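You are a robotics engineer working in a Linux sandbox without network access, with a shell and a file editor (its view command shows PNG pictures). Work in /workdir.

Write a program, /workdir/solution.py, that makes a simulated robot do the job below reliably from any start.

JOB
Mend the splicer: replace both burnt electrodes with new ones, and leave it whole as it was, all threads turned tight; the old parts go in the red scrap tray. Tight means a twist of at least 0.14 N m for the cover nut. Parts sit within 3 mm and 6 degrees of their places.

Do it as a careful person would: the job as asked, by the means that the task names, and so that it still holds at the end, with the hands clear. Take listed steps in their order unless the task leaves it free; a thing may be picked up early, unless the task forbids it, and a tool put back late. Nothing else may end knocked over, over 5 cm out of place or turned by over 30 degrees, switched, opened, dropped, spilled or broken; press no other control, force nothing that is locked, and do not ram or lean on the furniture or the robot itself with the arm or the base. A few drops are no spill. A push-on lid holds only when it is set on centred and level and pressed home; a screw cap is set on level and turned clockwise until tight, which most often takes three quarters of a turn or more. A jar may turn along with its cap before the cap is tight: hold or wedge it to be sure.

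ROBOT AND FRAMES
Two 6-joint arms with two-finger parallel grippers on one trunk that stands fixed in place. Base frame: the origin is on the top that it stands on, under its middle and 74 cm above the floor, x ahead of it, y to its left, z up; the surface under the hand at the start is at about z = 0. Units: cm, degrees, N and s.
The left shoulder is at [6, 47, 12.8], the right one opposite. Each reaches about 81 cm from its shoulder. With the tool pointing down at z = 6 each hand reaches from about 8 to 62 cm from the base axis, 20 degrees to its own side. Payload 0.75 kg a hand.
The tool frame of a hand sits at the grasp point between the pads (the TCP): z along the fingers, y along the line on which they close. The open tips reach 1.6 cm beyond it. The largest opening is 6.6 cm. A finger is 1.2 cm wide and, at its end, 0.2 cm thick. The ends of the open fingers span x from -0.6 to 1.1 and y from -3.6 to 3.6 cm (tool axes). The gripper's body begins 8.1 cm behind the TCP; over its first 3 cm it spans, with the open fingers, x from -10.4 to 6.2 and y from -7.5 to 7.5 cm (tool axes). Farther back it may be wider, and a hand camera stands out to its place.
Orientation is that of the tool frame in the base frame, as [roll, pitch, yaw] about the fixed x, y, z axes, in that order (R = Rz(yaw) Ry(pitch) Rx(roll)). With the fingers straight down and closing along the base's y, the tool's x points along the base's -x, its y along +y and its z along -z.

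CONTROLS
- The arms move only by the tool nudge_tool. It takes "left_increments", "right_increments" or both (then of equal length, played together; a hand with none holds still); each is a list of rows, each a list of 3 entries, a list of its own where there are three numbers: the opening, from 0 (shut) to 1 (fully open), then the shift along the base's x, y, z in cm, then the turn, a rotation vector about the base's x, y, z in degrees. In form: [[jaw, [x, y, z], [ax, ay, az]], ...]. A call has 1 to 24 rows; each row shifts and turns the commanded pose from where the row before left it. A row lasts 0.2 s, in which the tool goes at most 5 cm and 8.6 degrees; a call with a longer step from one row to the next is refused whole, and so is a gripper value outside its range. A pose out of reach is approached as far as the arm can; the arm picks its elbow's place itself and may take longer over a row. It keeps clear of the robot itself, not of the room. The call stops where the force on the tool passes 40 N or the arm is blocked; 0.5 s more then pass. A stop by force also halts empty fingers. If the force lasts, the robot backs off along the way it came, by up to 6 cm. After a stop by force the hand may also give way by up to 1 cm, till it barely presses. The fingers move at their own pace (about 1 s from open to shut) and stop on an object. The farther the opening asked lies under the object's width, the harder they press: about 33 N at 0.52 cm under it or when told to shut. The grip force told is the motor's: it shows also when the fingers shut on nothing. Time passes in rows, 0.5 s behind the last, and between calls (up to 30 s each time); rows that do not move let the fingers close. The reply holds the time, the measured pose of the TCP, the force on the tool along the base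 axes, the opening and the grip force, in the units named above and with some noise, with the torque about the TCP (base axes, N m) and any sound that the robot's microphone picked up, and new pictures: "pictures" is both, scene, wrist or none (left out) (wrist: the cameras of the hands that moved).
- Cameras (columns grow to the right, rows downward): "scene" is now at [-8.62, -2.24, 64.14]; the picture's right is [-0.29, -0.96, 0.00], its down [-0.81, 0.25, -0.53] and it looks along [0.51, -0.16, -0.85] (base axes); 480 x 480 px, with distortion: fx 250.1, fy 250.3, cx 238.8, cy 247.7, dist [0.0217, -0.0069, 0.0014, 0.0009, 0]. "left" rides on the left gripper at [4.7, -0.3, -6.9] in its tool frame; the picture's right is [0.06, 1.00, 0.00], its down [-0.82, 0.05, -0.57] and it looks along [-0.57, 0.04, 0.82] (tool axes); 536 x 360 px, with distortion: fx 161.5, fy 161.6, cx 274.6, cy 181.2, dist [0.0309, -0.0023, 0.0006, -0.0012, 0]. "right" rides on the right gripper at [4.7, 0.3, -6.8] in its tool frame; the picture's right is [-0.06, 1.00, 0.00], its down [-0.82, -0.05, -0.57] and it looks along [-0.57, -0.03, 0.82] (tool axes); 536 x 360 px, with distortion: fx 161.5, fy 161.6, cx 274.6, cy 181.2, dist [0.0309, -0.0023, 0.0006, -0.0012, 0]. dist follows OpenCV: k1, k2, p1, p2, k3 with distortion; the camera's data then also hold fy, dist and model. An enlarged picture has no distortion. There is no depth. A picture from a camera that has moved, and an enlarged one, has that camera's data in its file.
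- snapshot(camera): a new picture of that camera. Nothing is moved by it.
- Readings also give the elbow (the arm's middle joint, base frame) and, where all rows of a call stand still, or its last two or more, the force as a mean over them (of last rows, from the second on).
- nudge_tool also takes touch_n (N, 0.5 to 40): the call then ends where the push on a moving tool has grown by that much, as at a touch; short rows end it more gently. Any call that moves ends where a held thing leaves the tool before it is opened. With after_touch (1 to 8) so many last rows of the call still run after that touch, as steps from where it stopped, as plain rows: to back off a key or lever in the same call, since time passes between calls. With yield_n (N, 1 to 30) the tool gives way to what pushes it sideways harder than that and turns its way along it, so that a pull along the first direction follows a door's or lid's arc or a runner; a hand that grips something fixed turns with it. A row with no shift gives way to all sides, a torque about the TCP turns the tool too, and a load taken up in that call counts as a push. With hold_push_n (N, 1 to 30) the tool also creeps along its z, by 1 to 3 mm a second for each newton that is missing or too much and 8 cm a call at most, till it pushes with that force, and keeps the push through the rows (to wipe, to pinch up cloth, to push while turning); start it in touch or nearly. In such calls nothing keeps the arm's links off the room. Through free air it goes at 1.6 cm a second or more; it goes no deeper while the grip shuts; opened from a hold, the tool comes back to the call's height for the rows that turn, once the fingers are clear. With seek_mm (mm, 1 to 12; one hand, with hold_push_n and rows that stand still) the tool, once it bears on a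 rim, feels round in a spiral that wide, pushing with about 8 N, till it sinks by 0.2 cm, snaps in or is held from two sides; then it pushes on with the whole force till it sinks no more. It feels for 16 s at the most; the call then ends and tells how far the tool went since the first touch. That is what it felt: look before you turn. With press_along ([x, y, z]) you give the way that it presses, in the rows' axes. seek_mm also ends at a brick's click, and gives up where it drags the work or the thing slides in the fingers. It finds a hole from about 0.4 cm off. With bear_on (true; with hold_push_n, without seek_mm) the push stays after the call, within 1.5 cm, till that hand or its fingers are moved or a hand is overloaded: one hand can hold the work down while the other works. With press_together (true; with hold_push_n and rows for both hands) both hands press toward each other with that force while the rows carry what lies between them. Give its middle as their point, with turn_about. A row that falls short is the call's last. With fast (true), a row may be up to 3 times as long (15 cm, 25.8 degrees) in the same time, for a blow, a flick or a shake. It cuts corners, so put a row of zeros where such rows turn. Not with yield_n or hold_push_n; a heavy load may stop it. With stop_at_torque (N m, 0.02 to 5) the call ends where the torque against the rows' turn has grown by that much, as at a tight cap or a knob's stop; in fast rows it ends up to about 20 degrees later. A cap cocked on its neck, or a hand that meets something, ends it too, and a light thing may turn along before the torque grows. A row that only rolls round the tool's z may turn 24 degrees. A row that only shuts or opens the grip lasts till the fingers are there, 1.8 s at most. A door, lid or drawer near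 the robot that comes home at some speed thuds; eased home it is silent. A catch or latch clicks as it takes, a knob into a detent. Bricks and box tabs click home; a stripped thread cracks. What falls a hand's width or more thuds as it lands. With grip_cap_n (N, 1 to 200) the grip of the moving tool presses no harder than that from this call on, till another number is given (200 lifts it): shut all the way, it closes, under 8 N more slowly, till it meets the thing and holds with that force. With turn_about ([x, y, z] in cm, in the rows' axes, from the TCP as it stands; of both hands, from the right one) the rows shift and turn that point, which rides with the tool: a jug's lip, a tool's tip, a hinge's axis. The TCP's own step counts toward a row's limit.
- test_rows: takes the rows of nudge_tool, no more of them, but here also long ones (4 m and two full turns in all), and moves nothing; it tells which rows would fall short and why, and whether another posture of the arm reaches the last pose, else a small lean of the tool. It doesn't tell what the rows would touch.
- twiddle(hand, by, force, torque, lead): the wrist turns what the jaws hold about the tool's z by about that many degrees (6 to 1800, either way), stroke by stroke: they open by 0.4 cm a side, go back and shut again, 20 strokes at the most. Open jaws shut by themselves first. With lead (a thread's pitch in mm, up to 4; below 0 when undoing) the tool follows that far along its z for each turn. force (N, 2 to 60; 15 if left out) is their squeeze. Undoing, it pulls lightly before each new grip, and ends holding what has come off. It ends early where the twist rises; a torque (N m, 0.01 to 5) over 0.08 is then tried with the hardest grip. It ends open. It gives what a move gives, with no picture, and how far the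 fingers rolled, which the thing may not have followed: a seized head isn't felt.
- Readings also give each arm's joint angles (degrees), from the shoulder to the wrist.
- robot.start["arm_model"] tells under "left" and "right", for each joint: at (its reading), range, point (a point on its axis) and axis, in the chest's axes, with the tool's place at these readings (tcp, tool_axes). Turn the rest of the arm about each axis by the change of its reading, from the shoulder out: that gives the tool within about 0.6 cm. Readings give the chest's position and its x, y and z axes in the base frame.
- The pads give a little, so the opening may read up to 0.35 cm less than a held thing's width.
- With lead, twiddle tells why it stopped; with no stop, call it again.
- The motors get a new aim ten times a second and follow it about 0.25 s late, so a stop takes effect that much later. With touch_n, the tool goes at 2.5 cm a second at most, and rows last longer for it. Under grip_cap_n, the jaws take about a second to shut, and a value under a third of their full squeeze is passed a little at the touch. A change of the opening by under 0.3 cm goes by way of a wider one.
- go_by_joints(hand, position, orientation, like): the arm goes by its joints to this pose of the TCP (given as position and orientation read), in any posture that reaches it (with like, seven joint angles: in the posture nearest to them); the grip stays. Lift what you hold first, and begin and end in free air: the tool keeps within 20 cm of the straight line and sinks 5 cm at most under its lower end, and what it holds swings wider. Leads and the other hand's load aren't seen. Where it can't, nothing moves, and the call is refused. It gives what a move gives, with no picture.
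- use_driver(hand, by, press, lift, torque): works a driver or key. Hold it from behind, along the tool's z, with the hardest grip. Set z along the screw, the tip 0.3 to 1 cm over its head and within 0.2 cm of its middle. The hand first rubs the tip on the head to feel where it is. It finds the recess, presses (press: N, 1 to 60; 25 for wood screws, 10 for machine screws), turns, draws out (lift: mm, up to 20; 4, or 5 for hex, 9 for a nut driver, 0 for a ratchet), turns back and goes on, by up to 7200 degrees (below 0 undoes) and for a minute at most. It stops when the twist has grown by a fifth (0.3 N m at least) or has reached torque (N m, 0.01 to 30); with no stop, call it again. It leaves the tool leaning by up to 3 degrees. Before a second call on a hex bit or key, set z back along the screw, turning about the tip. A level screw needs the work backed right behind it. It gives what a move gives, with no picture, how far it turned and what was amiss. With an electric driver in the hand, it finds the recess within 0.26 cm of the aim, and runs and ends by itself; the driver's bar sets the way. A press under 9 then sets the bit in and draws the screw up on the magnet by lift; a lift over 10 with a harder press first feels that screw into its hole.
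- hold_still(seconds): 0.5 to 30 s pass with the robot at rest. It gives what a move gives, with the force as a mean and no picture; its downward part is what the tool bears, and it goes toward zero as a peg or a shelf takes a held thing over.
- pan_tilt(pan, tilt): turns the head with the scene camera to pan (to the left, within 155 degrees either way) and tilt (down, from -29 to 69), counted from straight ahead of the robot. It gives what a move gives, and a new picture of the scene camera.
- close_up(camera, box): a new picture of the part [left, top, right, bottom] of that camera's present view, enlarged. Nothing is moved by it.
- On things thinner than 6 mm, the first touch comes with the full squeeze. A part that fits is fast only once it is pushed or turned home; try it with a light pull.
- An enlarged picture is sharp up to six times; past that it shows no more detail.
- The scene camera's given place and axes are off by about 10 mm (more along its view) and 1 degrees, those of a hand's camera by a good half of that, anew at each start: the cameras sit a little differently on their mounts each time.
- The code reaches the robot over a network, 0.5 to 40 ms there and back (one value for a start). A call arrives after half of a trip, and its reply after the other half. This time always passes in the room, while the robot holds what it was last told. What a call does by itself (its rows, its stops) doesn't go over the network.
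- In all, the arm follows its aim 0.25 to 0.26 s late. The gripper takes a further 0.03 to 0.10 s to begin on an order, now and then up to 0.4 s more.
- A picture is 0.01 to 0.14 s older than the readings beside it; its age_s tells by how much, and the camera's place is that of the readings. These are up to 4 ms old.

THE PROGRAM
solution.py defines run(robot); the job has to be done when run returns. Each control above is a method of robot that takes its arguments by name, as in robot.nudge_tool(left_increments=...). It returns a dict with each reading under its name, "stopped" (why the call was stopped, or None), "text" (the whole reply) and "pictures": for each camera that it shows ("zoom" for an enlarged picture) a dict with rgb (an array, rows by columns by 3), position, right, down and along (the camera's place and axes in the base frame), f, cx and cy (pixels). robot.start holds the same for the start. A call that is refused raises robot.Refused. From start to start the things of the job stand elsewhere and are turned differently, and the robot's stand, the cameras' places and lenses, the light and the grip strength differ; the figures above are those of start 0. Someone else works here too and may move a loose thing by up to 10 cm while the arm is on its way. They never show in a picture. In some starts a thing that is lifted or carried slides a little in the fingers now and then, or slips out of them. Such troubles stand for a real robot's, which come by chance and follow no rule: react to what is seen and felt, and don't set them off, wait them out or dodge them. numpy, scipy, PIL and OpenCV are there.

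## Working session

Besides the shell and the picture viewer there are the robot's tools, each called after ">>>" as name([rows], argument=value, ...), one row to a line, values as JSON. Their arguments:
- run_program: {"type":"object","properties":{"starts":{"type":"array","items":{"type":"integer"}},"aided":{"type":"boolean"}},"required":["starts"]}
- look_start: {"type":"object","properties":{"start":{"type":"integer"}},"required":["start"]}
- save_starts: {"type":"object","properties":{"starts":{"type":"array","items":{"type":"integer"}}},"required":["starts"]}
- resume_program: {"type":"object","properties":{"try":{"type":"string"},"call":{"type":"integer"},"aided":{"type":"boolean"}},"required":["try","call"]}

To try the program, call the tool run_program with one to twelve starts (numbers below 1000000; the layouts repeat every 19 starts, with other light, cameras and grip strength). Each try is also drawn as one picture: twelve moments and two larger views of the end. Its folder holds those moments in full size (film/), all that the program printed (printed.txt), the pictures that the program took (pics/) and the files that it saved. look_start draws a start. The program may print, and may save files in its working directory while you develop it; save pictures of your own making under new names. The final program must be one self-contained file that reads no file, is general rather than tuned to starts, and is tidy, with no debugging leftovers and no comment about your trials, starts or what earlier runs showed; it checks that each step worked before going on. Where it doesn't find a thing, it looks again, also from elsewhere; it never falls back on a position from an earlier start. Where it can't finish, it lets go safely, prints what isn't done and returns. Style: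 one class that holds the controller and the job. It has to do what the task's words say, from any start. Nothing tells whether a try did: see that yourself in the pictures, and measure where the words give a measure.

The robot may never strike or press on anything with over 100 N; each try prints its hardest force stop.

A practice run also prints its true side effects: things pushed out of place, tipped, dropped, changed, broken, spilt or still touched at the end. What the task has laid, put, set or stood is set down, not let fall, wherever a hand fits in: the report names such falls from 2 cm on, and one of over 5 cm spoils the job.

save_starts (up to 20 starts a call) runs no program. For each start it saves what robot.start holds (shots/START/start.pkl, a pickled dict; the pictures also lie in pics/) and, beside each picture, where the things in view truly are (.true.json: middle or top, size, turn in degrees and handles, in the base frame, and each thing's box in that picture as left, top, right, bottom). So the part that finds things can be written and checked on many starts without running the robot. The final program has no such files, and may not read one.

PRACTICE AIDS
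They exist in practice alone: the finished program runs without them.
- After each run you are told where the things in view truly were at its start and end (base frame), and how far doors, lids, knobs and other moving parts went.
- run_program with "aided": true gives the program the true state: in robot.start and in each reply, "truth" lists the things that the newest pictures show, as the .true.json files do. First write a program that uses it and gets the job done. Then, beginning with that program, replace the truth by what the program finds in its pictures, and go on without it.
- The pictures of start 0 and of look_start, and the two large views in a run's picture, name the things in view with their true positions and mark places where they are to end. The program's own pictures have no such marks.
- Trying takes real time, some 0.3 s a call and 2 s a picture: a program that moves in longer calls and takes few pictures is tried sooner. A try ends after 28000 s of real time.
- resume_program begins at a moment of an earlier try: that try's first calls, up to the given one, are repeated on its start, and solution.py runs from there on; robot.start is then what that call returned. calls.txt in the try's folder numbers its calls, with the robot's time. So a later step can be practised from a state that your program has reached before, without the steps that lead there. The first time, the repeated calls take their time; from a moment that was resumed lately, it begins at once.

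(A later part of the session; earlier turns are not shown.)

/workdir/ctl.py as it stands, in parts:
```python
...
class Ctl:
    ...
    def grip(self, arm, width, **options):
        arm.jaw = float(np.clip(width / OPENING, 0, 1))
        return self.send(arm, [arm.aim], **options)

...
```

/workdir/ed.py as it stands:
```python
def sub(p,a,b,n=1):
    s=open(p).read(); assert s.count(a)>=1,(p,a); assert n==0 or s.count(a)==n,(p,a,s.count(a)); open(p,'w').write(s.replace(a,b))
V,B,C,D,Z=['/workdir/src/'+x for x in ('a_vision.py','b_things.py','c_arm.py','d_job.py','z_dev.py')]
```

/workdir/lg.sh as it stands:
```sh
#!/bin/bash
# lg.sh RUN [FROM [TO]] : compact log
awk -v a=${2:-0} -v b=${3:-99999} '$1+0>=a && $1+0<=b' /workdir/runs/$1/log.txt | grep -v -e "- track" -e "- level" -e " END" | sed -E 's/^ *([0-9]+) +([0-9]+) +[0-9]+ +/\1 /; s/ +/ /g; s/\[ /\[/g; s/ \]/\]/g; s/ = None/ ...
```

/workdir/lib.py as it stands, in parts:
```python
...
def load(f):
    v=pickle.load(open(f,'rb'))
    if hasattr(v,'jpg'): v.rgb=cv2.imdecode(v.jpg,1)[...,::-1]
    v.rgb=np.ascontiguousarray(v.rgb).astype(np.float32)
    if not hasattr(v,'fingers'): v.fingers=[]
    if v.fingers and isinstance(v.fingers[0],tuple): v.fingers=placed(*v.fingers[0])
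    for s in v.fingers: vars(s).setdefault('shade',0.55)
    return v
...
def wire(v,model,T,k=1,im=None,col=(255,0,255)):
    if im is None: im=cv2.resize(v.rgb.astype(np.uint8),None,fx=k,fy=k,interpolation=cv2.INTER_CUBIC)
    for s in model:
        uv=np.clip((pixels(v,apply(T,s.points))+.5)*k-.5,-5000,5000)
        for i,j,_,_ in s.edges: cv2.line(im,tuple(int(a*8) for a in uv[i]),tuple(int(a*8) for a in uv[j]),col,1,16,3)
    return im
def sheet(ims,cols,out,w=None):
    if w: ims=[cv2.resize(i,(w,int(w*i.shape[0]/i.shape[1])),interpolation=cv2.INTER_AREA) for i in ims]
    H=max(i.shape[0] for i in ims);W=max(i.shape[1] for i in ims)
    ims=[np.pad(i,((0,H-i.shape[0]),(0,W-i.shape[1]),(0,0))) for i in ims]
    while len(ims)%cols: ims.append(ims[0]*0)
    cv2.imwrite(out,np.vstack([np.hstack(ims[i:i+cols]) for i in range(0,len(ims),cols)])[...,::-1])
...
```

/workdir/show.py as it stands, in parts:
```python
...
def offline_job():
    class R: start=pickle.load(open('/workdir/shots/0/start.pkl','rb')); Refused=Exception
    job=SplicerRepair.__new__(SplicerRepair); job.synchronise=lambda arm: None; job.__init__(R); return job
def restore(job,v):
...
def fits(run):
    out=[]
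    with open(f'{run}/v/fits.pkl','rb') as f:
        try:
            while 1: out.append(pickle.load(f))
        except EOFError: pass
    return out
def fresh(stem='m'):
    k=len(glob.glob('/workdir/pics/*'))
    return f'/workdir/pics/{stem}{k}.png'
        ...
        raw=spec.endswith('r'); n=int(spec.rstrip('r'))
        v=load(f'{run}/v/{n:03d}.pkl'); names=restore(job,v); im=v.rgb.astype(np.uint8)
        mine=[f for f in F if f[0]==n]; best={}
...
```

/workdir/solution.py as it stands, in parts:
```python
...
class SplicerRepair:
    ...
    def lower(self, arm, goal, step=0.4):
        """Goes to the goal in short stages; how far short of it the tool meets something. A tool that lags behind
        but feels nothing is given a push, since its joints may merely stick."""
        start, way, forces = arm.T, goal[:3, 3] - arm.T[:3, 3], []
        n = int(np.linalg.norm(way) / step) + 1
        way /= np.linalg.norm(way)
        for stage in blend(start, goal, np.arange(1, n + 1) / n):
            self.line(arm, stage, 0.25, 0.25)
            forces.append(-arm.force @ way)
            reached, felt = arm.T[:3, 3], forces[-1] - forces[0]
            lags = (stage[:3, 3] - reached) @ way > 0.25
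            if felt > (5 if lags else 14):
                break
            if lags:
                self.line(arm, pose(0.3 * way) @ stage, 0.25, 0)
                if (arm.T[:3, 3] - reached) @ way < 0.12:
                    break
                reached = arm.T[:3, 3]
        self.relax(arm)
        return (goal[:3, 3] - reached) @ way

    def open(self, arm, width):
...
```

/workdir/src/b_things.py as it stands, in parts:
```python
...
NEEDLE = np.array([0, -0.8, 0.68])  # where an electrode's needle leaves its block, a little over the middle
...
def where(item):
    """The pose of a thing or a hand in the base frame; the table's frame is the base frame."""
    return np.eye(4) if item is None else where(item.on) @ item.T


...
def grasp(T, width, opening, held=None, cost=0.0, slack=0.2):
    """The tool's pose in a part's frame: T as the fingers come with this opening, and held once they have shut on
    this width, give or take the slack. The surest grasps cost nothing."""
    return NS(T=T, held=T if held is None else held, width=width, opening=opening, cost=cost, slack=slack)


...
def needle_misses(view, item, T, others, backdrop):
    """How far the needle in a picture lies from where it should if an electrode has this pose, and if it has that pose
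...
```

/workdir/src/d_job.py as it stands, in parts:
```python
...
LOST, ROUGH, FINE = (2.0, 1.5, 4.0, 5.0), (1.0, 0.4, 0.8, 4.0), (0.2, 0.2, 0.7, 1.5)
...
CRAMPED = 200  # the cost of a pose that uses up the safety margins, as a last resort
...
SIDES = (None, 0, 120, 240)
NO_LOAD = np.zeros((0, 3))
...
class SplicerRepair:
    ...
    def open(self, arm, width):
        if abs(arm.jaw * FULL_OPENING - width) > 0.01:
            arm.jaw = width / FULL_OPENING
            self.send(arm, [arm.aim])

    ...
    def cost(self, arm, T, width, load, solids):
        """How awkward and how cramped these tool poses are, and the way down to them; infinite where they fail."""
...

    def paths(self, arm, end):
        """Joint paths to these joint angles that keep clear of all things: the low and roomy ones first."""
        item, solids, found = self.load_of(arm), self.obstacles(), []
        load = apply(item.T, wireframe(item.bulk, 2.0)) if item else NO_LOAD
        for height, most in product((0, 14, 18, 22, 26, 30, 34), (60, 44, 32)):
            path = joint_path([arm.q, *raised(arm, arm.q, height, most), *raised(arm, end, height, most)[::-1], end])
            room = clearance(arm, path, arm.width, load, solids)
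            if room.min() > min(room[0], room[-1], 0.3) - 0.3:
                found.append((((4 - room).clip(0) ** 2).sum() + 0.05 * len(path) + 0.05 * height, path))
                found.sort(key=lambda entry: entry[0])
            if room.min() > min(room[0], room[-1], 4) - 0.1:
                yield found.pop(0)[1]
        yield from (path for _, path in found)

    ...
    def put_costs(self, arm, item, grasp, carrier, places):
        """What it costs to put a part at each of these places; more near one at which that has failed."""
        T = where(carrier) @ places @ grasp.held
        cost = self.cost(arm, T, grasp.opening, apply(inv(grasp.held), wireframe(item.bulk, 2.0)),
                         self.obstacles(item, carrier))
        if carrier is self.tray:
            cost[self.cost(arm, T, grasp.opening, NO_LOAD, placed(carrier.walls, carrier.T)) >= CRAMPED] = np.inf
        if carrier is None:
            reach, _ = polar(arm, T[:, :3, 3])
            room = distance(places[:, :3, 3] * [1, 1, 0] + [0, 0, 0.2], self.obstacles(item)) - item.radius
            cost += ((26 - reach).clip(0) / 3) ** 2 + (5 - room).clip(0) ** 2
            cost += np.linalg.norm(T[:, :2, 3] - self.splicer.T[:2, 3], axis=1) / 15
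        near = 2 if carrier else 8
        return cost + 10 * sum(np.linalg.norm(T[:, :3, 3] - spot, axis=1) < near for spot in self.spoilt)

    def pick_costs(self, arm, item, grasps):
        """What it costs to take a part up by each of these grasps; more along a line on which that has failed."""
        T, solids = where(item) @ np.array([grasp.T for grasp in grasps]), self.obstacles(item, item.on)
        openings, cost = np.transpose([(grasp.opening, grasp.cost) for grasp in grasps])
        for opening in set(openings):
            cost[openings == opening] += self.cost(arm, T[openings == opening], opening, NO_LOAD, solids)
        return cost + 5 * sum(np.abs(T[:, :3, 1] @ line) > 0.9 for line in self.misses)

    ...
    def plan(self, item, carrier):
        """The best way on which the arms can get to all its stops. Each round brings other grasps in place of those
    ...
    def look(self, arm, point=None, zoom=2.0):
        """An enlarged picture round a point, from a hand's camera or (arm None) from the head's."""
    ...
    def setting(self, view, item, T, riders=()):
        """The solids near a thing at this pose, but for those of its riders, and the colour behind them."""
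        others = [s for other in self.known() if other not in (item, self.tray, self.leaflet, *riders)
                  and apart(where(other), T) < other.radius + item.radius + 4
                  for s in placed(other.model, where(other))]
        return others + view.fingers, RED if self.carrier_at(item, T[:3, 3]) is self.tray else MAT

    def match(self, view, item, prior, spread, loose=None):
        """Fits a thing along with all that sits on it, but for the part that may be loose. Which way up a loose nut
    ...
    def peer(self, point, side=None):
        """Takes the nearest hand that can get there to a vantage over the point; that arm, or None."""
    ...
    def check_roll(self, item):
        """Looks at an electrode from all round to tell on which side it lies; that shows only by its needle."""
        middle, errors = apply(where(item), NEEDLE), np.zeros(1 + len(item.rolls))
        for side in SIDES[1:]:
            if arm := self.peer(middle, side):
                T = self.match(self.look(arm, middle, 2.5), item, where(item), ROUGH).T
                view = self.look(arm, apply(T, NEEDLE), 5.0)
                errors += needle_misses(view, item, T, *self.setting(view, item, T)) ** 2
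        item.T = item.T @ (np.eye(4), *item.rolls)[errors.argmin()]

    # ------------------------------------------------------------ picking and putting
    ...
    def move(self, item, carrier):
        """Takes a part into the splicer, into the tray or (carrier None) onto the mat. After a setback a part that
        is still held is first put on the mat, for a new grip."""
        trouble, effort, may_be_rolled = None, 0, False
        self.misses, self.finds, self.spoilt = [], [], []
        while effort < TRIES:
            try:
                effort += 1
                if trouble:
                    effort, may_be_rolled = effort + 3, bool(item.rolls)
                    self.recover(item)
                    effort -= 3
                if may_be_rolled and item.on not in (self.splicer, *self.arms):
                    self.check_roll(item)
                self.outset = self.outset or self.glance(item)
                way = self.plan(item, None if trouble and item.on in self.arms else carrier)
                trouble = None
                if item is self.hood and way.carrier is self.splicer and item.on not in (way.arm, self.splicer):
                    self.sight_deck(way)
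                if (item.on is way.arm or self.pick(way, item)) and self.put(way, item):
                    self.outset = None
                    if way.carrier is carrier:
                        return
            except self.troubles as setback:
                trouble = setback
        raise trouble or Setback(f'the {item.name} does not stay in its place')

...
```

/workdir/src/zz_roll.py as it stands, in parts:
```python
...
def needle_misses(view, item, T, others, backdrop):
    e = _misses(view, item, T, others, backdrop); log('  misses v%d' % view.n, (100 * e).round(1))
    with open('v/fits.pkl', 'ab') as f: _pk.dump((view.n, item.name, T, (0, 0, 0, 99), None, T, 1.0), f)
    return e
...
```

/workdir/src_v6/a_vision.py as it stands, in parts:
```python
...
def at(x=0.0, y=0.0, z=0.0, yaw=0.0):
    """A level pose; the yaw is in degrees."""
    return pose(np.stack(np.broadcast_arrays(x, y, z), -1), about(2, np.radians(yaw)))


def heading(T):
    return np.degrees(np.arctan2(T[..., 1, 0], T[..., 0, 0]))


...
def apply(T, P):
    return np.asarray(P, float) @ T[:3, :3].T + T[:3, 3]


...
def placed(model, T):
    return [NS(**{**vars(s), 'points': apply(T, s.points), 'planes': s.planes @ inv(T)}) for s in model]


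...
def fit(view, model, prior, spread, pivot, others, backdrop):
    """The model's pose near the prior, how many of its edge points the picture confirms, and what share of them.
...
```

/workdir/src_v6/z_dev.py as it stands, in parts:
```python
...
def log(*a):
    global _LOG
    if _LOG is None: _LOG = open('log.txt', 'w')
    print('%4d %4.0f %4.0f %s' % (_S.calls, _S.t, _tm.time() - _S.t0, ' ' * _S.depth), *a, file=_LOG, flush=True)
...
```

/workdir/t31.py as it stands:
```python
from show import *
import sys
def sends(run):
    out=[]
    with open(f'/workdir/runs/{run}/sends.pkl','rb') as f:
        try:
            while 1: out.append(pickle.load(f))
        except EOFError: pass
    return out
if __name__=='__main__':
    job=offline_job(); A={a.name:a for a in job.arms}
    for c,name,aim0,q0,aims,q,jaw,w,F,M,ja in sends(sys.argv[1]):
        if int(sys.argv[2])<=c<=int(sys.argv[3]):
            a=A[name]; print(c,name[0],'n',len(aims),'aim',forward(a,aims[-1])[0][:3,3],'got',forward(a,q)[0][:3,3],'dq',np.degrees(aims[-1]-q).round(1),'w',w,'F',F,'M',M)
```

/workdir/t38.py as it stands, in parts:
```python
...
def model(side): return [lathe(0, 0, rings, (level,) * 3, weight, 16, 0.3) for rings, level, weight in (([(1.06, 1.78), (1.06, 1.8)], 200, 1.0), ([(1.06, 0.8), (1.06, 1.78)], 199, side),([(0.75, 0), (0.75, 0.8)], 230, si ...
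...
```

```bash
cd /workdir && python3 t31.py 046_start84 429 438 2>&1 | tail -12; for r in runs/046_start*; do ./lg.sh $(basename $r) | awk '/> pick .* el/{p=1;n=$3" "$4} /< pick|SETBACK/{p=0} p&&/- lower/{s=$0; sub(/.*= /,"",s); l=s} p&&/- settle/{s=$0; sub(/.*err/,"",s); e=s} p&&/- shut/{s=$0; sub(/.* w /,"",s); print n, l, "|", e, "|", substr(s,1,5)}'; done | sort -k3,3nr | head -24
```

```text
430 r n 2 aim [19.68  5.24 15.75] got [19.79  5.15 13.85] dq [ 0.2 -1.8 -0.5 -0.1  0.1  0. ] w 2.3 F [5.7, 22.1, 3.4] M [-0.21, 0.1, 0.0]
431 r n 3 aim [19.79  5.25 14.49] got [19.81  5.18 13.3 ] dq [-0.  -1.1 -0.3  0.1  0.1  0.2] w 2.3 F [2.8, 12.8, 3.8] M [-0.24, 0.13, 0.01]
432 r n 3 aim [19.71  5.3  13.18] got [19.67  5.23 12.82] dq [ 0.  -0.4  0.  -0.1 -0.3  0.1] w 2.3 F [-0.3, -1.7, 1.6] M [-0.08, -0.09, -0.01]
433 r n 3 aim [19.69  5.29 14.46] got [19.77  5.2  12.74] dq [ 0.1 -2.   0.4 -0.1 -0.6  0.2] w 2.3 F [4.3, 19.8, 3.8] M [-0.22, 0.09, 0.0]
434 r n 1 aim [19.8   5.35 14.07] got [19.75  5.15 12.55] dq [-0.  -1.2 -0.8  0.   0.1 -0. ] w 2.3 F [0.6, 0.2, -2.7] M [0.3, 0.02, 0.05]
435 r n 2 aim [19.7   5.39 14.32] got [19.67  5.13 12.55] dq [-0.  -1.1 -1.3  0.1  0.4 -0. ] w 2.3 F [-0.2, -1.1, -4.2] M [0.23, -0.14, 0.02]
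436 r n 2 aim [19.82  5.36 14.33] got [19.67  5.2  12.85] dq [ 0.  -1.2 -0.6 -0.3 -0.  -0.1] w 2.3 F [-1.4, -7.4, -4.5] M [0.21, 0.01, 0.0]
437 r n 1 aim [19.7   5.34 14.18] got [19.68  5.25 12.86] dq [-0.  -1.1 -0.5  0.   0.1  0.1] w 2.3 F [3.1, 11.6, 2.4] M [-0.26, 0.11, 0.0]
438 r n 1 aim [19.7   5.34 14.18] got [19.72  5.24 12.87] dq [-0.  -1.1 -0.6  0.1  0.2  0.1] w 0.0 F [1.8, 7.3, 1.2] M [0.02, 0.08, 0.01]
pick first 0.31 calls 5 err [-0.18 0.07 -0.24] |  [-0.13 0.08 -0.08] | 1.09 
pick second 0.20 calls 5 err [-0.06 0.02 -0.21] |  [0.04 0.03 0.13] | 1.60 
pick second 0.16 calls 5 err [-0.29 0.13 -0.25] |  [0.02 0.01 0.12] | 5.24 
pick first 0.14 calls 4 err [0.08 0.06 -0.1] |  [-0.02 0.04 0.02] | 1.50 
pick second 0.14 calls 4 err [-0.01 -0.04 -0.14] |  [-0.06 0.02 -0.04] | 5.21 
pick first 0.11 calls 5 err [0.05 0.07 -0.13] |  [0.01 0.03 0.02] | 1.11 
pick second 0.11 calls 4 err [0.02 0.09 -0.11] |  [0.02 0.09 -0.11] | 1.49 
pick first 0.08 calls 4 err [-0.02 -0.01 -0.08] |  [-0.02 -0.01 -0.08] | 1.51 
pick second 0.08 calls 4 err [0.07 -0.02 -0.06] |  [0.07 -0.02 -0.06] | 1.52 
pick first 0.06 calls 4 err [0.01 0.02 -0.06] |  [0.01 0.02 -0.06] | 5.21 
pick second 0.06 calls 4 err [-0.12 -0.04 -0.] |  [-0.06 0.06 0.02] | 5.21 
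pick second 0.06 calls 4 err [0.19 0.13 -0.09] |  [0.01 0. 0.11] | 1.50 
pick first 0.05 calls 4 err [-0.01 0.06 -0.05] |  [-0.01 0.06 -0.05] | 1.52 
pick first 0.05 calls 4 err [-0.06 0.03 -0.16] |  [-0.03 0.01 -0.13] | 1.10 
pick first 0.05 calls 4 err [0.01 0.07 -0.04] |  [0.01 0.07 -0.04] | 5.23 
pick first 0.05 calls 5 err [-0.07 0.17 -0.04] |  [-0.07 -0.03 -0.01] | 5.24 
pick second 0.05 calls 4 err [-0. -0.18 -0.14] |  [-0.04 0.07 0.1] | 1.86 
pick second 0.05 calls 4 err [-0.04 0.01 -0.05] |  [-0.04 0.01 -0.05] | 5.21 
pick second 0.05 calls 5 err [0.07 -0.04 0.02] |  [0.07 -0.04 0.02] | 5.24 
pick first 0.04 calls 4 err [-0.05 0.06 -0.02] |  [-0.05 0.06 -0.02] | 1.52 
pick second 0.04 calls 4 err [0.09 0.04 0.02] |  [-0.05 0.07 0.] | 1.52 
pick second 0.04 calls 4 err [0.11 -0.02 -0.06] |  [-0.03 0.01 -0.06] | 1.52 
pick second 0.04 calls 5 err [0.02 0.02 -0.05] |  [0.02 0.02 -0.05] | 1.50 
pick first 0.03 calls 4 err [-0.02 0.04 -0.04] |  [-0.02 0.04 -0.04] | 1.52 
```

```bash
cd /workdir && python3 - <<'E'
from ed import *
sub(D,"""        return (goal[:3, 3] - reached) @ way
""","""        return min((goal[:3, 3] - place) @ way for place in (reached, arm.T[:3, 3]))
""")
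E
cat src/[a-d]_*.py src/z_dev.py src/zz_roll.py > solution.py; printf "LAST = None\nRESUME = ''\nWALL = 520\n" >> solution.py; python3 -m py_compile solution.py
```

```text
(no output)
```

>>> run_program(starts=[93,95,96,97,98,100,102,88], aided=true)

```text
start 93: the program ran to its end; ended at 672 s after 482 calls; force stops 0; side effects: none; picture: runs/050_start93/film.png
truly, at the start (base frame, cm): splicer body middle [16.8, -2.6, 6.3], turned 106.0 degrees; new electrode middle [17.2, 29.9, 0.6], turned 63.0 degrees; new electrode middle [12.1, 27.4, 0.6], turned 163.0 degrees; wind hood middle [16.7, -2.6, 12.9], turned 106.0 degrees; red scrap tray top [6.6, 16.1, 0.4], turned -115.0 degrees; electrode holder middle [19.0, 18.5, 0.5], turned 90.0 degrees; red scrap tray middle [6.6, 16.1, 1.3], turned -115.0 degrees
truly, at the end (base frame, cm): splicer body middle [16.8, -2.6, 6.3], turned 106.0 degrees; new electrode middle [27.2, 32.9, 0.6], turned 4.0 degrees; new electrode middle [-8.9, 14.2, 0.6], turned -88.0 degrees; wind hood middle [16.7, -2.6, 12.9], turned 106.0 degrees; red scrap tray top [6.6, 16.1, 0.4], turned -114.0 degrees
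final 0
final 0

start 95: the program ran to its end; ended at 443 s after 349 calls; force stops 0; side effects: none; picture: runs/050_start95/film.png
truly, at the start (base frame, cm): splicer body middle [18.7, 2.2, 6.3], turned -89.0 degrees; new electrode middle [11.6, -15.7, 0.6], turned -150.0 degrees; new electrode middle [24.8, -9.0, 0.6], turned -50.0 degrees; wind hood middle [18.8, 2.2, 12.9], turned -89.0 degrees; red scrap tray top [19.5, -27.0, 0.4], turned -90.0 degrees; leaflet middle [39.8, -12.6, 13.3], turned -91.0 degrees; red scrap tray middle [19.5, -27.0, 1.3], turned -90.0 degrees; electrode holder middle [6.0, -23.5, 0.5], turned -90.0 degrees
truly, at the end (base frame, cm): splicer body middle [18.7, 2.2, 6.3], turned -89.0 degrees; new electrode middle [11.6, -15.6, 0.6], turned -148.0 degrees; new electrode middle [32.2, -45.8, 0.6], turned 90.0 degrees; wind hood middle [18.8, 2.2, 12.9], turned -89.0 degrees; red scrap tray top [19.5, -27.0, 0.4], turned -90.0 degrees; red scrap tray middle [19.5, -27.0, 1.3], turned -90.0 degrees; leaflet middle [39.8, -12.6, 13.3], turned -91.0 degrees
final 0
final 0

start 96: the program ran to its end; ended at 330 s after 244 calls; force stops 0; side effects: none; picture: runs/050_start96/film.png
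truly, at the start (base frame, cm): splicer body middle [19.3, -7.7, 6.3], turned -99.0 degrees; new electrode middle [8.0, -19.5, 0.6], turned -98.0 degrees; new electrode middle [2.2, -11.0, 0.6], turned 139.0 degrees; wind hood middle [19.4, -7.7, 12.9], turned -99.0 degrees; red scrap tray top [18.5, -27.0, 0.4], turned -76.0 degrees; red scrap tray middle [18.5, -27.0, 1.3], turned -76.0 degrees; electrode holder middle [6.0, -28.5, 0.5], turned -90.0 degrees
truly, at the end (base frame, cm): splicer body middle [19.3, -7.7, 6.3], turned -99.0 degrees; new electrode middle [36.3, -36.5, 0.6], turned -2.0 degrees; new electrode middle [2.2, -11.0, 0.6], turned 139.0 degrees; wind hood middle [19.4, -7.7, 12.9], turned -99.0 degrees; red scrap tray top [18.5, -27.0, 0.4], turned -76.0 degrees; red scrap tray middle [18.5, -27.0, 1.3], turned -76.0 degrees
final 0

start 97: the program ran to its end; ended at 839 s after 817 calls; force stops 0; side effects: none; picture: runs/050_start97/film.png
truly, at the start (base frame, cm): splicer body middle [15.5, -3.4, 6.3], turned -88.0 degrees; new electrode middle [8.1, -21.6, 1.2], turned 24.0 degrees; new electrode middle [6.9, -35.0, 0.6], turned 37.0 degrees; wind hood middle [15.6, -3.4, 12.9], turned -88.0 degrees; red scrap tray top [19.5, -27.0, 0.4], turned -90.0 degrees; red scrap tray middle [19.5, -27.0, 1.3], turned -90.0 degrees; leaflet middle [44.7, -5.6, 13.3], turned -84.0 degrees; electrode holder middle [5.5, -23.2, 0.5], turned -57.0 degrees
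truly, at the end (base frame, cm): splicer body middle [15.5, -3.4, 6.3], turned -88.0 degrees; new electrode middle [8.1, -21.6, 1.2], turned 24.0 degrees; new electrode middle [41.6, -39.2, 0.6], turned 3.0 degrees; wind hood middle [15.6, -3.4, 12.9], turned -88.0 degrees; red scrap tray top [19.5, -27.0, 0.4], turned -90.0 degrees; red scrap tray middle [19.5, -27.0, 1.3], turned -90.0 degrees
final 0

start 98: the program ran to its end; ended at 337 s after 282 calls; force stops 0; side effects: none; picture: runs/050_start98/film.png
truly, at the start (base frame, cm): splicer body middle [15.3, -5.4, 6.3], turned 83.0 degrees; new electrode middle [27.2, 27.4, 0.6], turned 71.0 degrees; new electrode middle [6.9, 8.1, 1.2], turned 104.0 degrees; wind hood middle [15.2, -5.4, 12.9], turned 83.0 degrees; red scrap tray top [5.5, 22.0, 0.4], turned 90.0 degrees; electrode holder middle [10.8, 8.8, 0.5], turned 87.0 degrees; red scrap tray middle [5.5, 22.0, 1.3], turned 90.0 degrees
truly, at the end (base frame, cm): splicer body middle [15.3, -5.4, 6.3], turned 83.0 degrees; new electrode middle [24.1, 16.7, 0.6], turned -93.0 degrees; new electrode middle [12.3, 15.2, 0.6], turned -80.0 degrees; wind hood middle [15.2, -5.4, 12.9], turned 83.0 degrees; red scrap tray top [5.5, 22.0, 0.4], turned 90.0 degrees
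final 0
final 0

start 100: the program ran to its end; ended at 347 s after 284 calls; force stops 0; side effects: none; picture: runs/050_start100/film.png
truly, at the start (base frame, cm): splicer body middle [17.4, 3.2, 6.3], turned -34.0 degrees; new electrode middle [8.6, -35.0, 0.6], turned 145.0 degrees; new electrode middle [-1.8, -35.9, 0.6], turned 145.0 degrees; wind hood middle [17.5, 3.2, 12.9], turned -34.0 degrees; red scrap tray top [20.0, -19.0, 0.4], turned 3.0 degrees; leaflet middle [41.4, -14.1, 13.3], turned -90.0 degrees; red scrap tray middle [20.0, -19.0, 1.3], turned 3.0 degrees; electrode holder middle [6.0, -23.5, 0.5], turned -90.0 degrees
truly, at the end (base frame, cm): splicer body middle [17.4, 3.2, 6.3], turned -34.0 degrees; new electrode middle [-3.2, -15.9, 0.6], turned 102.0 degrees; new electrode middle [23.2, -30.9, 0.6], turned 94.0 degrees; wind hood middle [17.5, 3.2, 12.9], turned -34.0 degrees; red scrap tray top [20.0, -19.0, 0.4], turned 3.0 degrees; electrode holder middle [6.0, -23.5, 0.5], turned -90.0 degrees; red scrap tray middle [20.0, -19.0, 1.3], turned 3.0 degrees
final 0
final 0

start 102: the program ran to its end; ended at 2156 s after 1494 calls; force stops 6, the hardest at 49 N; side effects: none; picture: runs/050_start102/film.png
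truly, at the start (base frame, cm): splicer body middle [19.3, -8.9, 6.3], turned -107.0 degrees; new electrode middle [-0.5, -35.5, 0.6], turned 75.0 degrees; new electrode middle [1.4, -23.5, 0.6], turned 175.0 degrees; wind hood middle [19.4, -9.0, 12.9], turned -107.0 degrees; red scrap tray top [19.5, -32.0, 0.4], turned -90.0 degrees; red scrap tray middle [19.5, -32.0, 1.3], turned -90.0 degrees; leaflet middle [47.2, -11.9, 13.3], turned -94.0 degrees; electrode holder middle [6.0, -28.5, 0.5], turned -90.0 degrees
truly, at the end (base frame, cm): splicer body middle [19.3, -8.9, 6.3], turned -107.0 degrees; new electrode middle [20.3, -32.7, 1.0], turned -75.0 degrees; new electrode middle [1.4, -23.5, 0.6], turned 175.0 degrees; wind hood middle [19.4, -9.0, 12.9], turned -107.0 degrees; red scrap tray top [18.7, -29.1, 0.4], turned -119.0 degrees; red scrap tray middle [18.7, -29.1, 1.3], turned -119.0 degrees
final 90

start 88: the program ran to its end; ended at 507 s after 460 calls; force stops 0; side effects: none; picture: runs/050_start88/film.png
truly, at the start (base frame, cm): splicer body middle [41.1, -13.4, 6.3], turned 101.0 degrees; new electrode middle [40.5, 10.7, 0.6], turned -1.0 degrees; new electrode middle [48.2, 9.7, 0.6], turned 50.0 degrees; wind hood middle [41.0, -13.5, 12.9], turned 101.0 degrees; red scrap tray top [35.5, 22.0, 0.4], turned 90.0 degrees; leaflet middle [17.4, -14.3, 13.3], turned 86.0 degrees; red scrap tray middle [35.5, 22.0, 1.3], turned 90.0 degrees; electrode holder middle [49.0, 18.5, 0.5], turned 90.0 degrees
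truly, at the end (base frame, cm): splicer body middle [41.1, -13.4, 6.3], turned 101.0 degrees; new electrode middle [23.4, 21.0, 0.6], turned 18.0 degrees; new electrode middle [1.2, 14.4, 0.6], turned 88.0 degrees; wind hood middle [41.0, -13.5, 12.9], turned 101.0 degrees; red scrap tray top [35.5, 22.0, 0.4], turned 90.0 degrees; red scrap tray middle [35.5, 22.0, 1.3], turned 90.0 degrees; leaflet middle [17.4, -14.3, 13.3], turned 86.0 degrees
final 0
final 90
```

```bash
cd /workdir && for r in 93 95 96 97 98 100 88; do echo == $r; W=140 ./lg.sh 050_start$r | grep -E "ROLL|SETBACK|misses|=====|- plan" | sed 's/first new el//; s/second new el//' | awk '/misses/{printf "   %s", substr($0,index($0,"[")); next}{print "\n" $0}' | grep -v '^$' | grep -v -e "- plan" -e "dev drop" | cut -c1-130; tail -1 runs/050_start$r/log.txt | cut -c1-20; done
```

```text
== 93
46 ===== 0
   [0. 0. 0. -0.]   [8.8 13.3 2.9 -1.6]   [0. 0. 0. 0.]
110 ROLL checked believed tilt 90 true (90, [14.0, 15.5, 0.6]) [14.25 15.85 0.58]
   [7.5 15.3 7.2 -0.7]   [8.2 12.6 2.2 -2.2]   [6.5 16.2 10.6 0.8]
174 ROLL checked believed tilt 89 true (90, [-7.5, 20.3, 0.6]) [-6.82 20.69 0.41]
   [0.2 9.1 2.2 -6.7]   [-0.1 10. 4.9 -5.2]   [-0. 0. -0. -0.]
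245 ROLL checked believed tilt 1 true (0, [-8.9, 14.2, 0.6]) [-8.33 13.64 0.61]
252 ROLL FINAL believed tilt 1 true (0, [-8.9, 14.2, 0.6]) [-8.33 13.64 0.61]
252 ===== 1
   [6.7 13.5 4.5 -2.3]   [-1.3 9. 4.4 -5.9]   [5.1 10.4 0.4 -4.9]
344 ROLL checked believed tilt 180 true (174, [15.1, 19.7, 0.8]) [15.39 19.83 0.56]
   [-2.9 -9.6 -18.7 -12.1]   [2.3 0.4 11.6 13.4]   [-1.1 10.2 10. -1.3]
409 ROLL checked believed tilt 90 true (90, [-3.7, 23.2, 1.6]) [-2.93 22.75 1.65]
   [-0. 0. -0. -0.]   [-0.8 9.7 5.3 -5.1]   [-3.2 6.4 0.4 -9.2]
476 ROLL checked believed tilt 1 true (0, [27.2, 32.9, 0.6]) [27.16 32.46 0.94]
482 ROLL FINAL believed tilt 1 true (0, [27.2, 32.9, 0.6]) [27.16 32.46 0.94]
 482  671 1051   ROL
== 95
65 ===== 0
   [-3.1 7.2 2.5 -7.8]   [-0.2 5.6 -4.1 -9.9]   [-1. 3.1 -7.4 -11.5]
180 ROLL checked believed tilt 0 true (0, [11.6, -15.6, 0.6]) [11.89 -15.14 0.71]
195 ROLL FINAL believed tilt 0 true (0, [11.6, -15.6, 0.6]) [11.89 -15.14 0.71]
195 ===== 1
   [0.7 4.9 -5.7 -9.8]   [-2.3 5.2 -3.2 -10.8]   [-2.8 4.7 -3.7 -11.2]
275 ROLL checked believed tilt 0 true (0, [25.2, -11.0, 0.6]) [25.62 -10.58 0.62]
   [-2.8 6.5 0.1 -9.2]   [-0.4 3.9 -6.5 -10.9]   [0.5 11. 6.8 -3.7]
343 ROLL checked believed tilt 0 true (0, [32.2, -45.8, 0.6]) [32.46 -46.05 0.73]
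349 ROLL FINAL believed tilt 0 true (0, [32.2, -45.8, 0.6]) [32.46 -46.05 0.73]
 349  443  794   ROL
== 96
54 ===== 0
   [0. 0. -0. -0.]   [-1.2 5. -4.5 -10.7]   [-1.2 4.1 -6. -11.2]
174 ROLL checked believed tilt 0 true (0, [9.1, -19.1, 0.6]) [9.93 -19.67 0.64]
   [2.4 7.2 -3.1 -7.8]   [-0.9 9.4 4.6 -5.7]   [-1.5 7.9 1.7 -7.7]
238 ROLL checked believed tilt 0 true (0, [36.3, -36.5, 0.6]) [36.37 -36.12 1.37]
244 ROLL FINAL believed tilt 0 true (0, [36.3, -36.5, 0.6]) [36.37 -36.12 1.37]
 244  330  599   ROL
== 97
58 ===== 0
97 SETBACK in shut right  g1.6 : the right arm was stopped: stopped in row 1 (right hand): the held thing left the tool; the com
   [-1.8 0.9 -10.1 -12.8]   [-0.2 8.2 0.7 -7.7]   [-0.6 9.2 3.5 -6.3]
138 ROLL checked believed tilt 0 true (0, [7.0, -35.2, 0.6]) [7.12 -34.52 0.77]
205 SETBACK in follow right (5, 6) 0 : the right hand did not get to where it was sent
   [-2. 0.5 -10.5 -13.]   [0. 8.4 0.8 -7.6]   [0.4 10.1 4.3 -5.4]
245 ROLL checked believed tilt 0 true (0, [7.0, -35.2, 0.6]) [7.31 -34.47 0.75]
331 SETBACK in pick  : the fingers met something on their way to the first new el
   [-2.4 0.5 -10.4 -13.3]   [0.5 9.1 1.8 -6.8]   [-1.3 8.6 3.2 -6.7]
553 ROLL checked believed tilt 0 true (0, [7.0, -35.2, 0.6]) [6.84 -35.08 0.82]
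   [6.2 10.2 -0.4 -4.4]   [-4.5 5.8 1.1 -9.2]   [-0. 0. -0. -0.]
679 ROLL checked believed tilt 180 true (180, [35.4, -37.4, 0.6]) [36.15 -37.49 0.55]
   [10.4 14.9 4.4 0.]   [6.1 15.1 8.4 -0.7]   [4.9 14.4 8.2 -1.3]
744 ROLL checked believed tilt 90 true (90, [32.9, -42.1, 0.6]) [33.72 -42.27 0.85]
   [1.1 5. -5.6 -9.5]   [-2.2 7.7 2.1 -7.8]   [-1.7 8.4 3.4 -6.8]
811 ROLL checked believed tilt 0 true (0, [41.6, -39.2, 0.6]) [42.44 -39.16 0.88]
817 ROLL FINAL believed tilt 0 true (0, [41.6, -39.2, 0.6]) [42.44 -39.16 0.88]
 817  838 1374   ROL
== 98
60 ===== 0
   [7.7 13.6 3.9 -2.]   [9.2 14.5 4.5 -0.8]   [3. 11.8 4.8 -4.1]
123 ROLL checked believed tilt 90 true (90, [29.2, 10.1, 0.6]) [28.86 9.95 0.67]
   [1. 11.4 6.9 -3.5]   [0.5 10.6 5.6 -4.6]   [-3.5 0.7 -9.8 -14.]
188 ROLL checked believed tilt 0 true (0, [24.1, 16.7, 0.6]) [25.13 16.09 0.81]
195 ROLL FINAL believed tilt 0 true (0, [24.1, 16.7, 0.6]) [25.13 16.09 0.81]
195 ===== 1
   [0.4 7.8 -0.8 -8.2]   [-0.2 10.1 5.6 -4.8]   [-0.4 5.7 -3.8 -9.9]
269 ROLL checked believed tilt 0 true (0, [12.3, 15.2, 0.6]) [11.57 15.05 0.72]
282 ROLL FINAL believed tilt 0 true (0, [12.3, 15.2, 0.6]) [11.57 15.05 0.72]
 282  334  579   ROL
== 100
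47 ===== 0
   [2.6 13. 8.4 -2.]   [6. 10. -0.5 -4.6]   [2.7 13.2 9. -1.5]
127 ROLL checked believed tilt 90 true (90, [-3.8, -18.5, 0.6]) [-3.56 -18.71 0.56]
   [-2.4 7. 0.8 -8.6]   [-0.9 3.4 -7.1 -11.4]   [0.8 11.3 7.1 -3.4]
195 ROLL checked believed tilt 1 true (0, [23.2, -30.9, 0.6]) [23.4 -30.91 0.83]
201 ROLL FINAL believed tilt 1 true (0, [23.2, -30.9, 0.6]) [23.4 -30.91 0.83]
201 ===== 1
   [-0.9 8. 1.1 -7.9]   [-0.8 4.1 -6.1 -11.]   [0.8 10.8 5.6 -4.4]
282 ROLL checked believed tilt 0 true (0, [-3.2, -15.9, 0.6]) [-3.03 -16.2 0.57]
284 ROLL FINAL believed tilt 0 true (0, [-3.2, -15.9, 0.6]) [-3.03 -16.2 0.57]
 284  346  536   ROL
== 88
59 ===== 0
   [1.5 4.6 -6.2 -9.4]   [-3. -14.1 -11.8 -0.7]   [-0.8 -10. -3.6 5.7]
137 ROLL checked believed tilt 90 true (90, [11.3, 16.8, 1.6]) [12.38 17.15 1.53]
   [0.3 8.4 0.5 -7.6]   [-0.6 4.2 -6. -10.9]   [1.4 11.8 7.3 -3.1]
196 ROLL checked believed tilt 1 true (0, [1.2, 14.4, 0.6]) [2.22 13.9 0.92]
209 ROLL FINAL believed tilt 1 true (0, [1.2, 14.4, 0.6]) [2.22 13.9 0.92]
209 ===== 1
   [-1.8 -8.5 -17.6 -10.9]   [0.2 -7.2 1.3 8.8]   [0.9 11.2 15.9 5.6]
285 ROLL checked believed tilt 90 true (90, [30.6, 9.4, 1.6]) [31.35 9.89 1.59]
   [-0. 0. -0. -0.]   [0.7 11.5 8. -2.8]   [3.4 14.3 11.3 0.4]
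362 ROLL checked believed tilt 91 true (0, [18.6, 18.0, 0.6]) [17.86 17.91 0.52]
   [0.9 5.1 -5.4 -9.6]   [-0. 0. -0. -0.]   [-0. 0. -0. -0.]
439 ROLL checked believed tilt 0 true (90, [23.4, 21.0, 0.6]) [24.3 20.55 1.08]
460 ROLL FINAL believed tilt 0 true (90, [23.4, 21.0, 0.6]) [24.3 20.55 1.08]
 460  500  869   ROL
```

```bash
cd /workdir && grep -E "ROLL|SETBACK|STOP|=====|- plan|VERDICT|GUIDED" runs/050_start102/log.txt | sed -E 's/ +/ /g; s/first new electrode//g' | cut -c1-170 | head -70
```

```text
 62 96 241 ===== 0
 76 96 256 - plan  splicer = way(right cost 23.6 grasp [ 0. 0. 0.6 36.3 20.8 -115.6] to None [ 33. -40. 0. 0. 0. 0.]) 
 99 145 291 SETBACK in travel right [ 32.94 -42.83 4.7 27.39 27.07 -86.7 ] : dev drop
 125 180 372 VERDICT  ok err 0.4 [ 21.55 -31.67 1.12] tilt 0 true ([21.8, -32.0, 1.0], 90, 70.0)
 142 202 396 ROLL checked believed tilt 90 true (90, [21.8, -32.0, 1.0]) [ 21.55 -31.67 1.12]
 154 206 412 - plan  splicer = way(right cost 20.3 grasp [ 0.3 0. 0.7 93.1 18.9 143.2] to None [ 33. -40. 0. -19. -19. -89.]) 
 165 224 433 SETBACK in pick way(right cost 20.3 grasp [ 0.3 0. 0.7 93.1 18.9 143.2] to None [ 33. -40. 0. -19. -19. -89.])  : the fingers met something on their way to t
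 192 262 518 VERDICT  ok err 0.3 [ 21.49 -31.63 1.01] tilt 0 true ([21.7, -31.9, 1.0], 90, 14.0)
 209 282 549 ROLL checked believed tilt 90 true (90, [21.7, -31.9, 1.0]) [ 21.49 -31.63 1.01]
 221 287 567 - plan  splicer = way(right cost 24.4 grasp [ 0.3 0. 0.7 -87.1 35.9 -134. ] to None [ 33. -40. 0. -19. -19. -89.]) 
 235 309 593 SETBACK in shut right  g1.6 : the fingers did not get hold of the 
 263 346 687 VERDICT  ok err 0.6 [ 19.95 -33.01 0.96] tilt 0 true ([20.5, -33.2, 1.0], 90, -73.0)
 281 375 728 ROLL checked believed tilt 90 true (90, [20.5, -33.2, 1.0]) [ 19.95 -33.01 0.96]
 294 384 746 - plan  splicer = way(right cost 18.6 grasp [ 0.3 -0. 0.7 -82.9 0. -159.8] to None [ 33. -40. 0. -10. -10. -90.]) 
 307 405 769 SETBACK in pick way(right cost 18.6 grasp [ 0.3 -0. 0.7 -82.9 0. -159.8] to None [ 33. -40. 0. -10. -10. -90.])  : the fingers met something on their way to 
 334 440 841 VERDICT  ok err 0.4 [ 19.76 -32.85 0.99] tilt 0 true ([20.1, -33.0, 1.0], 90, -74.0)
 351 464 864 ROLL checked believed tilt 90 true (90, [20.1, -33.0, 1.0]) [ 19.76 -32.85 0.99]
 364 473 879 - plan  splicer = way(right cost 22.1 grasp [ 0.3 -0. 0.7 -74.7 38.5 -143.5] to None [ 33. -40. 0. -10. -10. -90.]) 
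 374 490 893 STOP stopped in row 2 (right hand): the force on the tool passed its limit at 45 N (the readings are from after the stop); the commanded pose is now the me
 375 491 893 SETBACK in follow right [[0.25 0.11 2.36 0.45 1.28 0.39]] 0.45 : the right arm was stopped: stopped in row 2 (right hand): the force on the tool passed its l
 470 589 1230 VERDICT  WRONG err 16.6 [ 3.5 -31.39 1.1 ] tilt 0 true ([20.0, -32.9, 1.0], 90, -75.0)
 475 674 1251 GUIDED v209 q 1.00 d 1.8 [ 18.82 -33.23 0.38 -0.07 0.04 126.32] [ 19.47 -32.76 0.98] tilt 0
 493 703 1283 ROLL checked believed tilt 90 true (90, [20.0, -32.9, 1.0]) [ 19.47 -32.76 0.98]
 509 712 1302 - plan  splicer = way(right cost 24.0 grasp [ 0.3 0. 0.7 97.9 0. 151. ] to None [ 33. -40. 0. -19. -19. -89.]) 
 519 730 1320 STOP stopped in row 4 (right hand): the force on the tool passed its limit at 47 N (the readings are from after the stop); the commanded pose is now the me
 520 731 1321 SETBACK in follow right (3, 6) 0 : the right arm was stopped: stopped in row 4 (right hand): the force on the tool passed its limit at 47 N (the readings ar
 584 851 1595 VERDICT  WRONG err 18.3 [ 3.02 -26.4 2.15] tilt 90 true ([20.1, -32.8, 1.0], 90, -75.0)
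 589 895 1603 GUIDED v268 q 1.00 d 1.8 [ 18.92 -33.08 0.37 -0.06 0.04 126.33] [ 19.56 -32.61 0.97] tilt 0
 607 918 1625 ROLL checked believed tilt 180 true (90, [20.1, -32.8, 1.0]) [ 19.56 -32.61 0.97]
 619 924 1639 - plan  splicer = way(right cost 45.4 grasp [ 0. 0. 0.6 129.4 -99.3 27.5] to None [ 33. -40. 1. -114. -0. 0.]) 
 634 946 1658 STOP stopped in row 4 (right hand): the force on the tool passed its limit at 49 N (the readings are from after the stop); the commanded pose is now the me
 635 947 1659 SETBACK in follow right (3, 6) 0 : the right arm was stopped: stopped in row 4 (right hand): the force on the tool passed its limit at 49 N (the readings ar
 731 1080 1872 VERDICT  ok err 0.4 [ 19.64 -32.62 1.09] tilt 0 true ([20.0, -32.8, 1.0], 90, -75.0)
 749 1106 1899 ROLL checked believed tilt 180 true (90, [20.0, -32.8, 1.0]) [ 19.64 -32.62 1.09]
 761 1111 1912 - plan  splicer = way(right cost 46.3 grasp [ -0. 0. 0.6 97.2 -126.7 20.6] to None [ 33. -40. 1. -114. -0. 0.]) 
 774 1132 1930 STOP stopped in row 2 (right hand): the force on the tool passed its limit at 40 N (the readings are from after the stop); the commanded pose is now the me
 775 1132 1931 SETBACK in follow right [[ 0.85 0.02 2.32 -0.04 1.21 -0.02]] 0.45 : the right arm was stopped: stopped in row 2 (right hand): the force on the tool passed 
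 933 1349 2284 VERDICT  WRONG err 10.0 [ 16.38 -23.6 0.81] tilt 0 true ([20.1, -32.9, 1.0], 90, -75.0)
 938 1361 2293 GUIDED v414 q 1.00 d 1.4 [ 18.95 -33.22 0.39 -0.07 -0. 126.31] [ 19.59 -32.75 0.99] tilt 0
 956 1390 2324 ROLL checked believed tilt 90 true (90, [20.1, -32.9, 1.0]) [ 19.59 -32.75 0.99]
 972 1398 2344 - plan  splicer = way(right cost 27.2 grasp [ 0.3 -0. 0.7 -74.6 38.4 -143.5] to None [ 33. -40. 0. -10. -10. -90.]) 
 980 1416 2357 STOP stopped in row 2 (right hand): the force on the tool passed its limit at 40 N (the readings are from after the stop); the commanded pose is now the me
 981 1417 2358 SETBACK in follow right [[0.21 0.12 2.38 0.5 1.27 0.3 ]] 0.45 : the right arm was stopped: stopped in row 2 (right hand): the force on the tool passed its 
1168 1710 2857 VERDICT  ok err 0.4 [ 19.77 -32.69 1.01] tilt 0 true ([20.1, -32.9, 1.0], 90, -75.0)
1185 1739 2886 ROLL checked believed tilt 90 true (90, [20.1, -32.9, 1.0]) [ 19.77 -32.69 1.01]
1207 1748 2907 - plan  splicer = way(right cost 38.8 grasp [ 0.3 0. 0.7 -23.5 87.7 -23.5] to None [ 33. -40. 1. -0. -90. -0.]) 
1216 1765 2923 STOP stopped in row 5 (right hand): the force on the tool passed its limit at 46 N (the readings are from after the stop); the commanded pose is now the me
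1217 1767 2925 SETBACK in follow right (4, 6) 0 : the right arm was stopped: stopped in row 5 (right hand): the force on the tool passed its limit at 46 N (the readings a
1466 2127 3554 VERDICT  ok err 0.5 [ 19.91 -32.48 1.02] tilt 0 true ([20.3, -32.7, 1.0], 90, -75.0)
1483 2146 3582 ROLL checked believed tilt 0 true (90, [20.3, -32.7, 1.0]) [ 19.91 -32.48 1.02]
1494 2151 3597 - plan  splicer = way(right cost 10.3 grasp [0. 0. 0.8 0. 0. 0. ] to splicer [0. 3. 0. 0. 0. 0.]) 
1494 2151 3597 ROLL FINAL believed tilt 0 true (90, [20.3, -32.7, 1.0]) [ 19.91 -32.48 1.02]
```

```bash
cd /workdir && python3 - <<'E'
from ed import *
sub(D,'''        """Looks at an electrode from all round to tell on which side it lies; that shows only by its needle."""
        middle, errors = apply(where(item), NEEDLE), np.zeros(1 + len(item.rolls))
        for side in SIDES[1:]:
            if arm := self.peer(middle, side):
                T = self.match(self.look(arm, middle, 2.5), item, where(item), ROUGH).T
                view = self.look(arm, apply(T, NEEDLE), 5.0)
                errors += needle_misses(view, item, T, *self.setting(view, item, T)) ** 2
        item.T = item.T @ (np.eye(4), *item.rolls)[errors.argmin()]
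''','''        """Looks at an electrode from all round, until its needle clearly shows on which side it lies."""
        root, errors = apply(where(item), NEEDLE), np.zeros(1 + len(item.rolls))
        for side in heading(where(item) @ at(yaw=90)) + np.array([90, 270, 0, 180, 45, 225]):
            if np.diff(np.sort(errors))[0] < 0.075 ** 2 and (arm := self.peer(root, side)):
                T = self.match(self.look(arm, root, 2.5), item, where(item), ROUGH).T
                view = self.look(arm, apply(T, NEEDLE), 5.0)
                errors += needle_misses(view, item, T, *self.setting(view, item, T)) ** 2
        item.T = item.T @ (np.eye(4), *item.rolls)[errors.argmin()]
''')
sub(D,'''                if may_be_rolled and item.on not in (self.splicer, *self.arms):
                    self.check_roll(item)
''','''                if may_be_rolled and item.on is None:
                    self.check_roll(item)
''')
sub(D,'''                way = self.plan(item, None if trouble and item.on in self.arms else carrier)
''','''                aside = trouble and item.on in self.arms or may_be_rolled and item.on in (self.tray, self.holder)
                way = self.plan(item, None if aside else carrier)
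''')
sub(D,'''        is still held is first put on the mat, for a new grip."""''','''        is still held is first put on the mat, for a new grip; so is an electrode that may have rolled over."""''')
sub(D,'''            cost[openings == opening] += self.cost(arm, T[openings == opening], opening, NO_LOAD, solids)
''','''            alike = openings == opening
            cost[alike] += self.cost(arm, T[alike], opening, NO_LOAD, solids)
            if item.on is self.tray:
                cost[alike] += CRAMPED * self.meets_tray(arm, T[alike], opening)
''')
sub(D,'''            cost[self.cost(arm, T, grasp.opening, NO_LOAD, placed(carrier.walls, carrier.T)) >= CRAMPED] = np.inf
''','''            cost[self.meets_tray(arm, T, grasp.opening)] = np.inf
''')
sub(D,'''    def paths(self, arm, end):''','''    def meets_tray(self, arm, T, width):
        """Whether the hand comes too near to the tray's walls at each of these tool poses."""
        return self.cost(arm, T, width, NO_LOAD, placed(self.tray.walls, self.tray.T)) >= CRAMPED

    def paths(self, arm, end):''')
E
cat > t96.py <<'E'
from show import *
job=offline_job(); ims=[]
for run in sorted(glob.glob('runs/050_*')):
    L={int(l.split('misses v')[1].split()[0]):l[l.index('['):].strip() for l in open(run+'/log.txt') if 'misses v' in l}
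    for n,name,T,sp,*_ in fits(run):
        if sp[3]!=99 or run.endswith('102'): continue
        z=np.abs(np.array(L[n][1:-1].split(),float)).max()==0
        if not (z or run.endswith('88') and n>max(L)-6): continue
        v=load(f'{run}/v/{n:03d}.pkl'); it=restore(job,v)[name]; o,b=job.setting(v,it,T)
        B_=fit(v,it.model[:1],T,(0.15,0.15,1.5,1.5),it.cue.patch,o,b); N=fit(v,it.model[1:],B_.T,(.1,.1,2.,2.),NEEDLE,o+placed(it.model[:1],B_.T),b)
        im=wire(v,it.model[1:],N.T,1,wire(v,it.model[:1],B_.T)); im=np.ascontiguousarray(im[60:300,130:410]); cv2.putText(im,f'{run[-2:]}:{n} {B_.quality:.2f} {N.quality:.2f}',(5,20),0,.55,(255,255,0),2); ims.append(im)
out=fresh(); sheet(ims,5,out); print(out)
E
python3 t96.py; cp $(ls -t pics/m*.png | head -1) pics/roll_views.png; grep -E "\- plan|SETBACK|- lower|- shut" runs/050_start97/log.txt | sed -E 's/ +/ /g; s/first new electrode//g' | cut -c1-150 | head -14
```

```text
/workdir/pics/m49.png
 82 54 183 - plan  splicer = way(right cost 31.7 grasp [ 0. 0. 1. 31.3 8.4 -147.2] to None [ 33. -40. 0. -0. -0. -90.]) 
 94 102 199 - lower right [ 7.99 -35.88 1.28 -13.49 21.39 63.47] 0.50 = -0.02 calls 4 err [-0.02 -0.02 0.03]
 97 106 202 SETBACK in shut right  g1.6 : the right arm was stopped: stopped in row 1 (right hand): the held thing left the tool; the commanded pose i
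 188 165 315 - plan  splicer = way(right cost 27.3 grasp [ -0. -0. 0.6 22. 16.8 -103.3] to None [ 33. -40. 0. 0. 0. 180.]) 
 205 199 336 SETBACK in follow right (5, 6) 0 : the right hand did not get to where it was sent
 320 258 474 - plan  splicer = way(right cost 31.8 grasp [ 0. -0. 0.6 22. 16.9 -103.3] to None [ 33. -40. 0. 0. 0. 180.]) 
 331 286 491 - lower right [ 7.98 -36.11 0.87 -20.22 18. 95.06] 0.50 = 1.19 calls 3 err [ 0.11 -0.21 -1.57]
 331 286 491 SETBACK in pick way(right cost 31.8 grasp [ 0. -0. 0.6 22. 16.9 -103.3] to None [ 33. -40. 0. 0. 0. 180.])  : the fingers met something o
 619 600 1074 - plan  splicer = way(right cost 46.1 grasp [ 0. 0. 0.9 25. 14.4 -117.9] to None [ 33. -40. 0. 0. 0. 180.]) 
 632 629 1095 - lower right [ 7.93 -36.15 1.2 -17.07 19.74 80.52] 0.50 = -0.04 calls 4 err [-0.07 0.06 0.03]
 634 631 1097 - shut right  g1.2 = None w 1.46 tw -0.03 q5 1.7 lag 0.18 z 2.50
 642 647 1113 SETBACK in travel right [ 33.09 -37.96 5.44 -18.54 18.76 88.47] : dev drop
 694 688 1189 - plan  splicer = way(right cost 43.1 grasp [ 0. -0. 0.4 -176. 0. -37.7] to None [ 33. -43. 1. 151. -0. 98.]) 
 705 706 1204 - lower right [ 35.37 -38.36 1. -2.44 24.26 -13.09] 0.50 = 0.06 calls 4 err [-0.08 -0.05 -0.03]
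```

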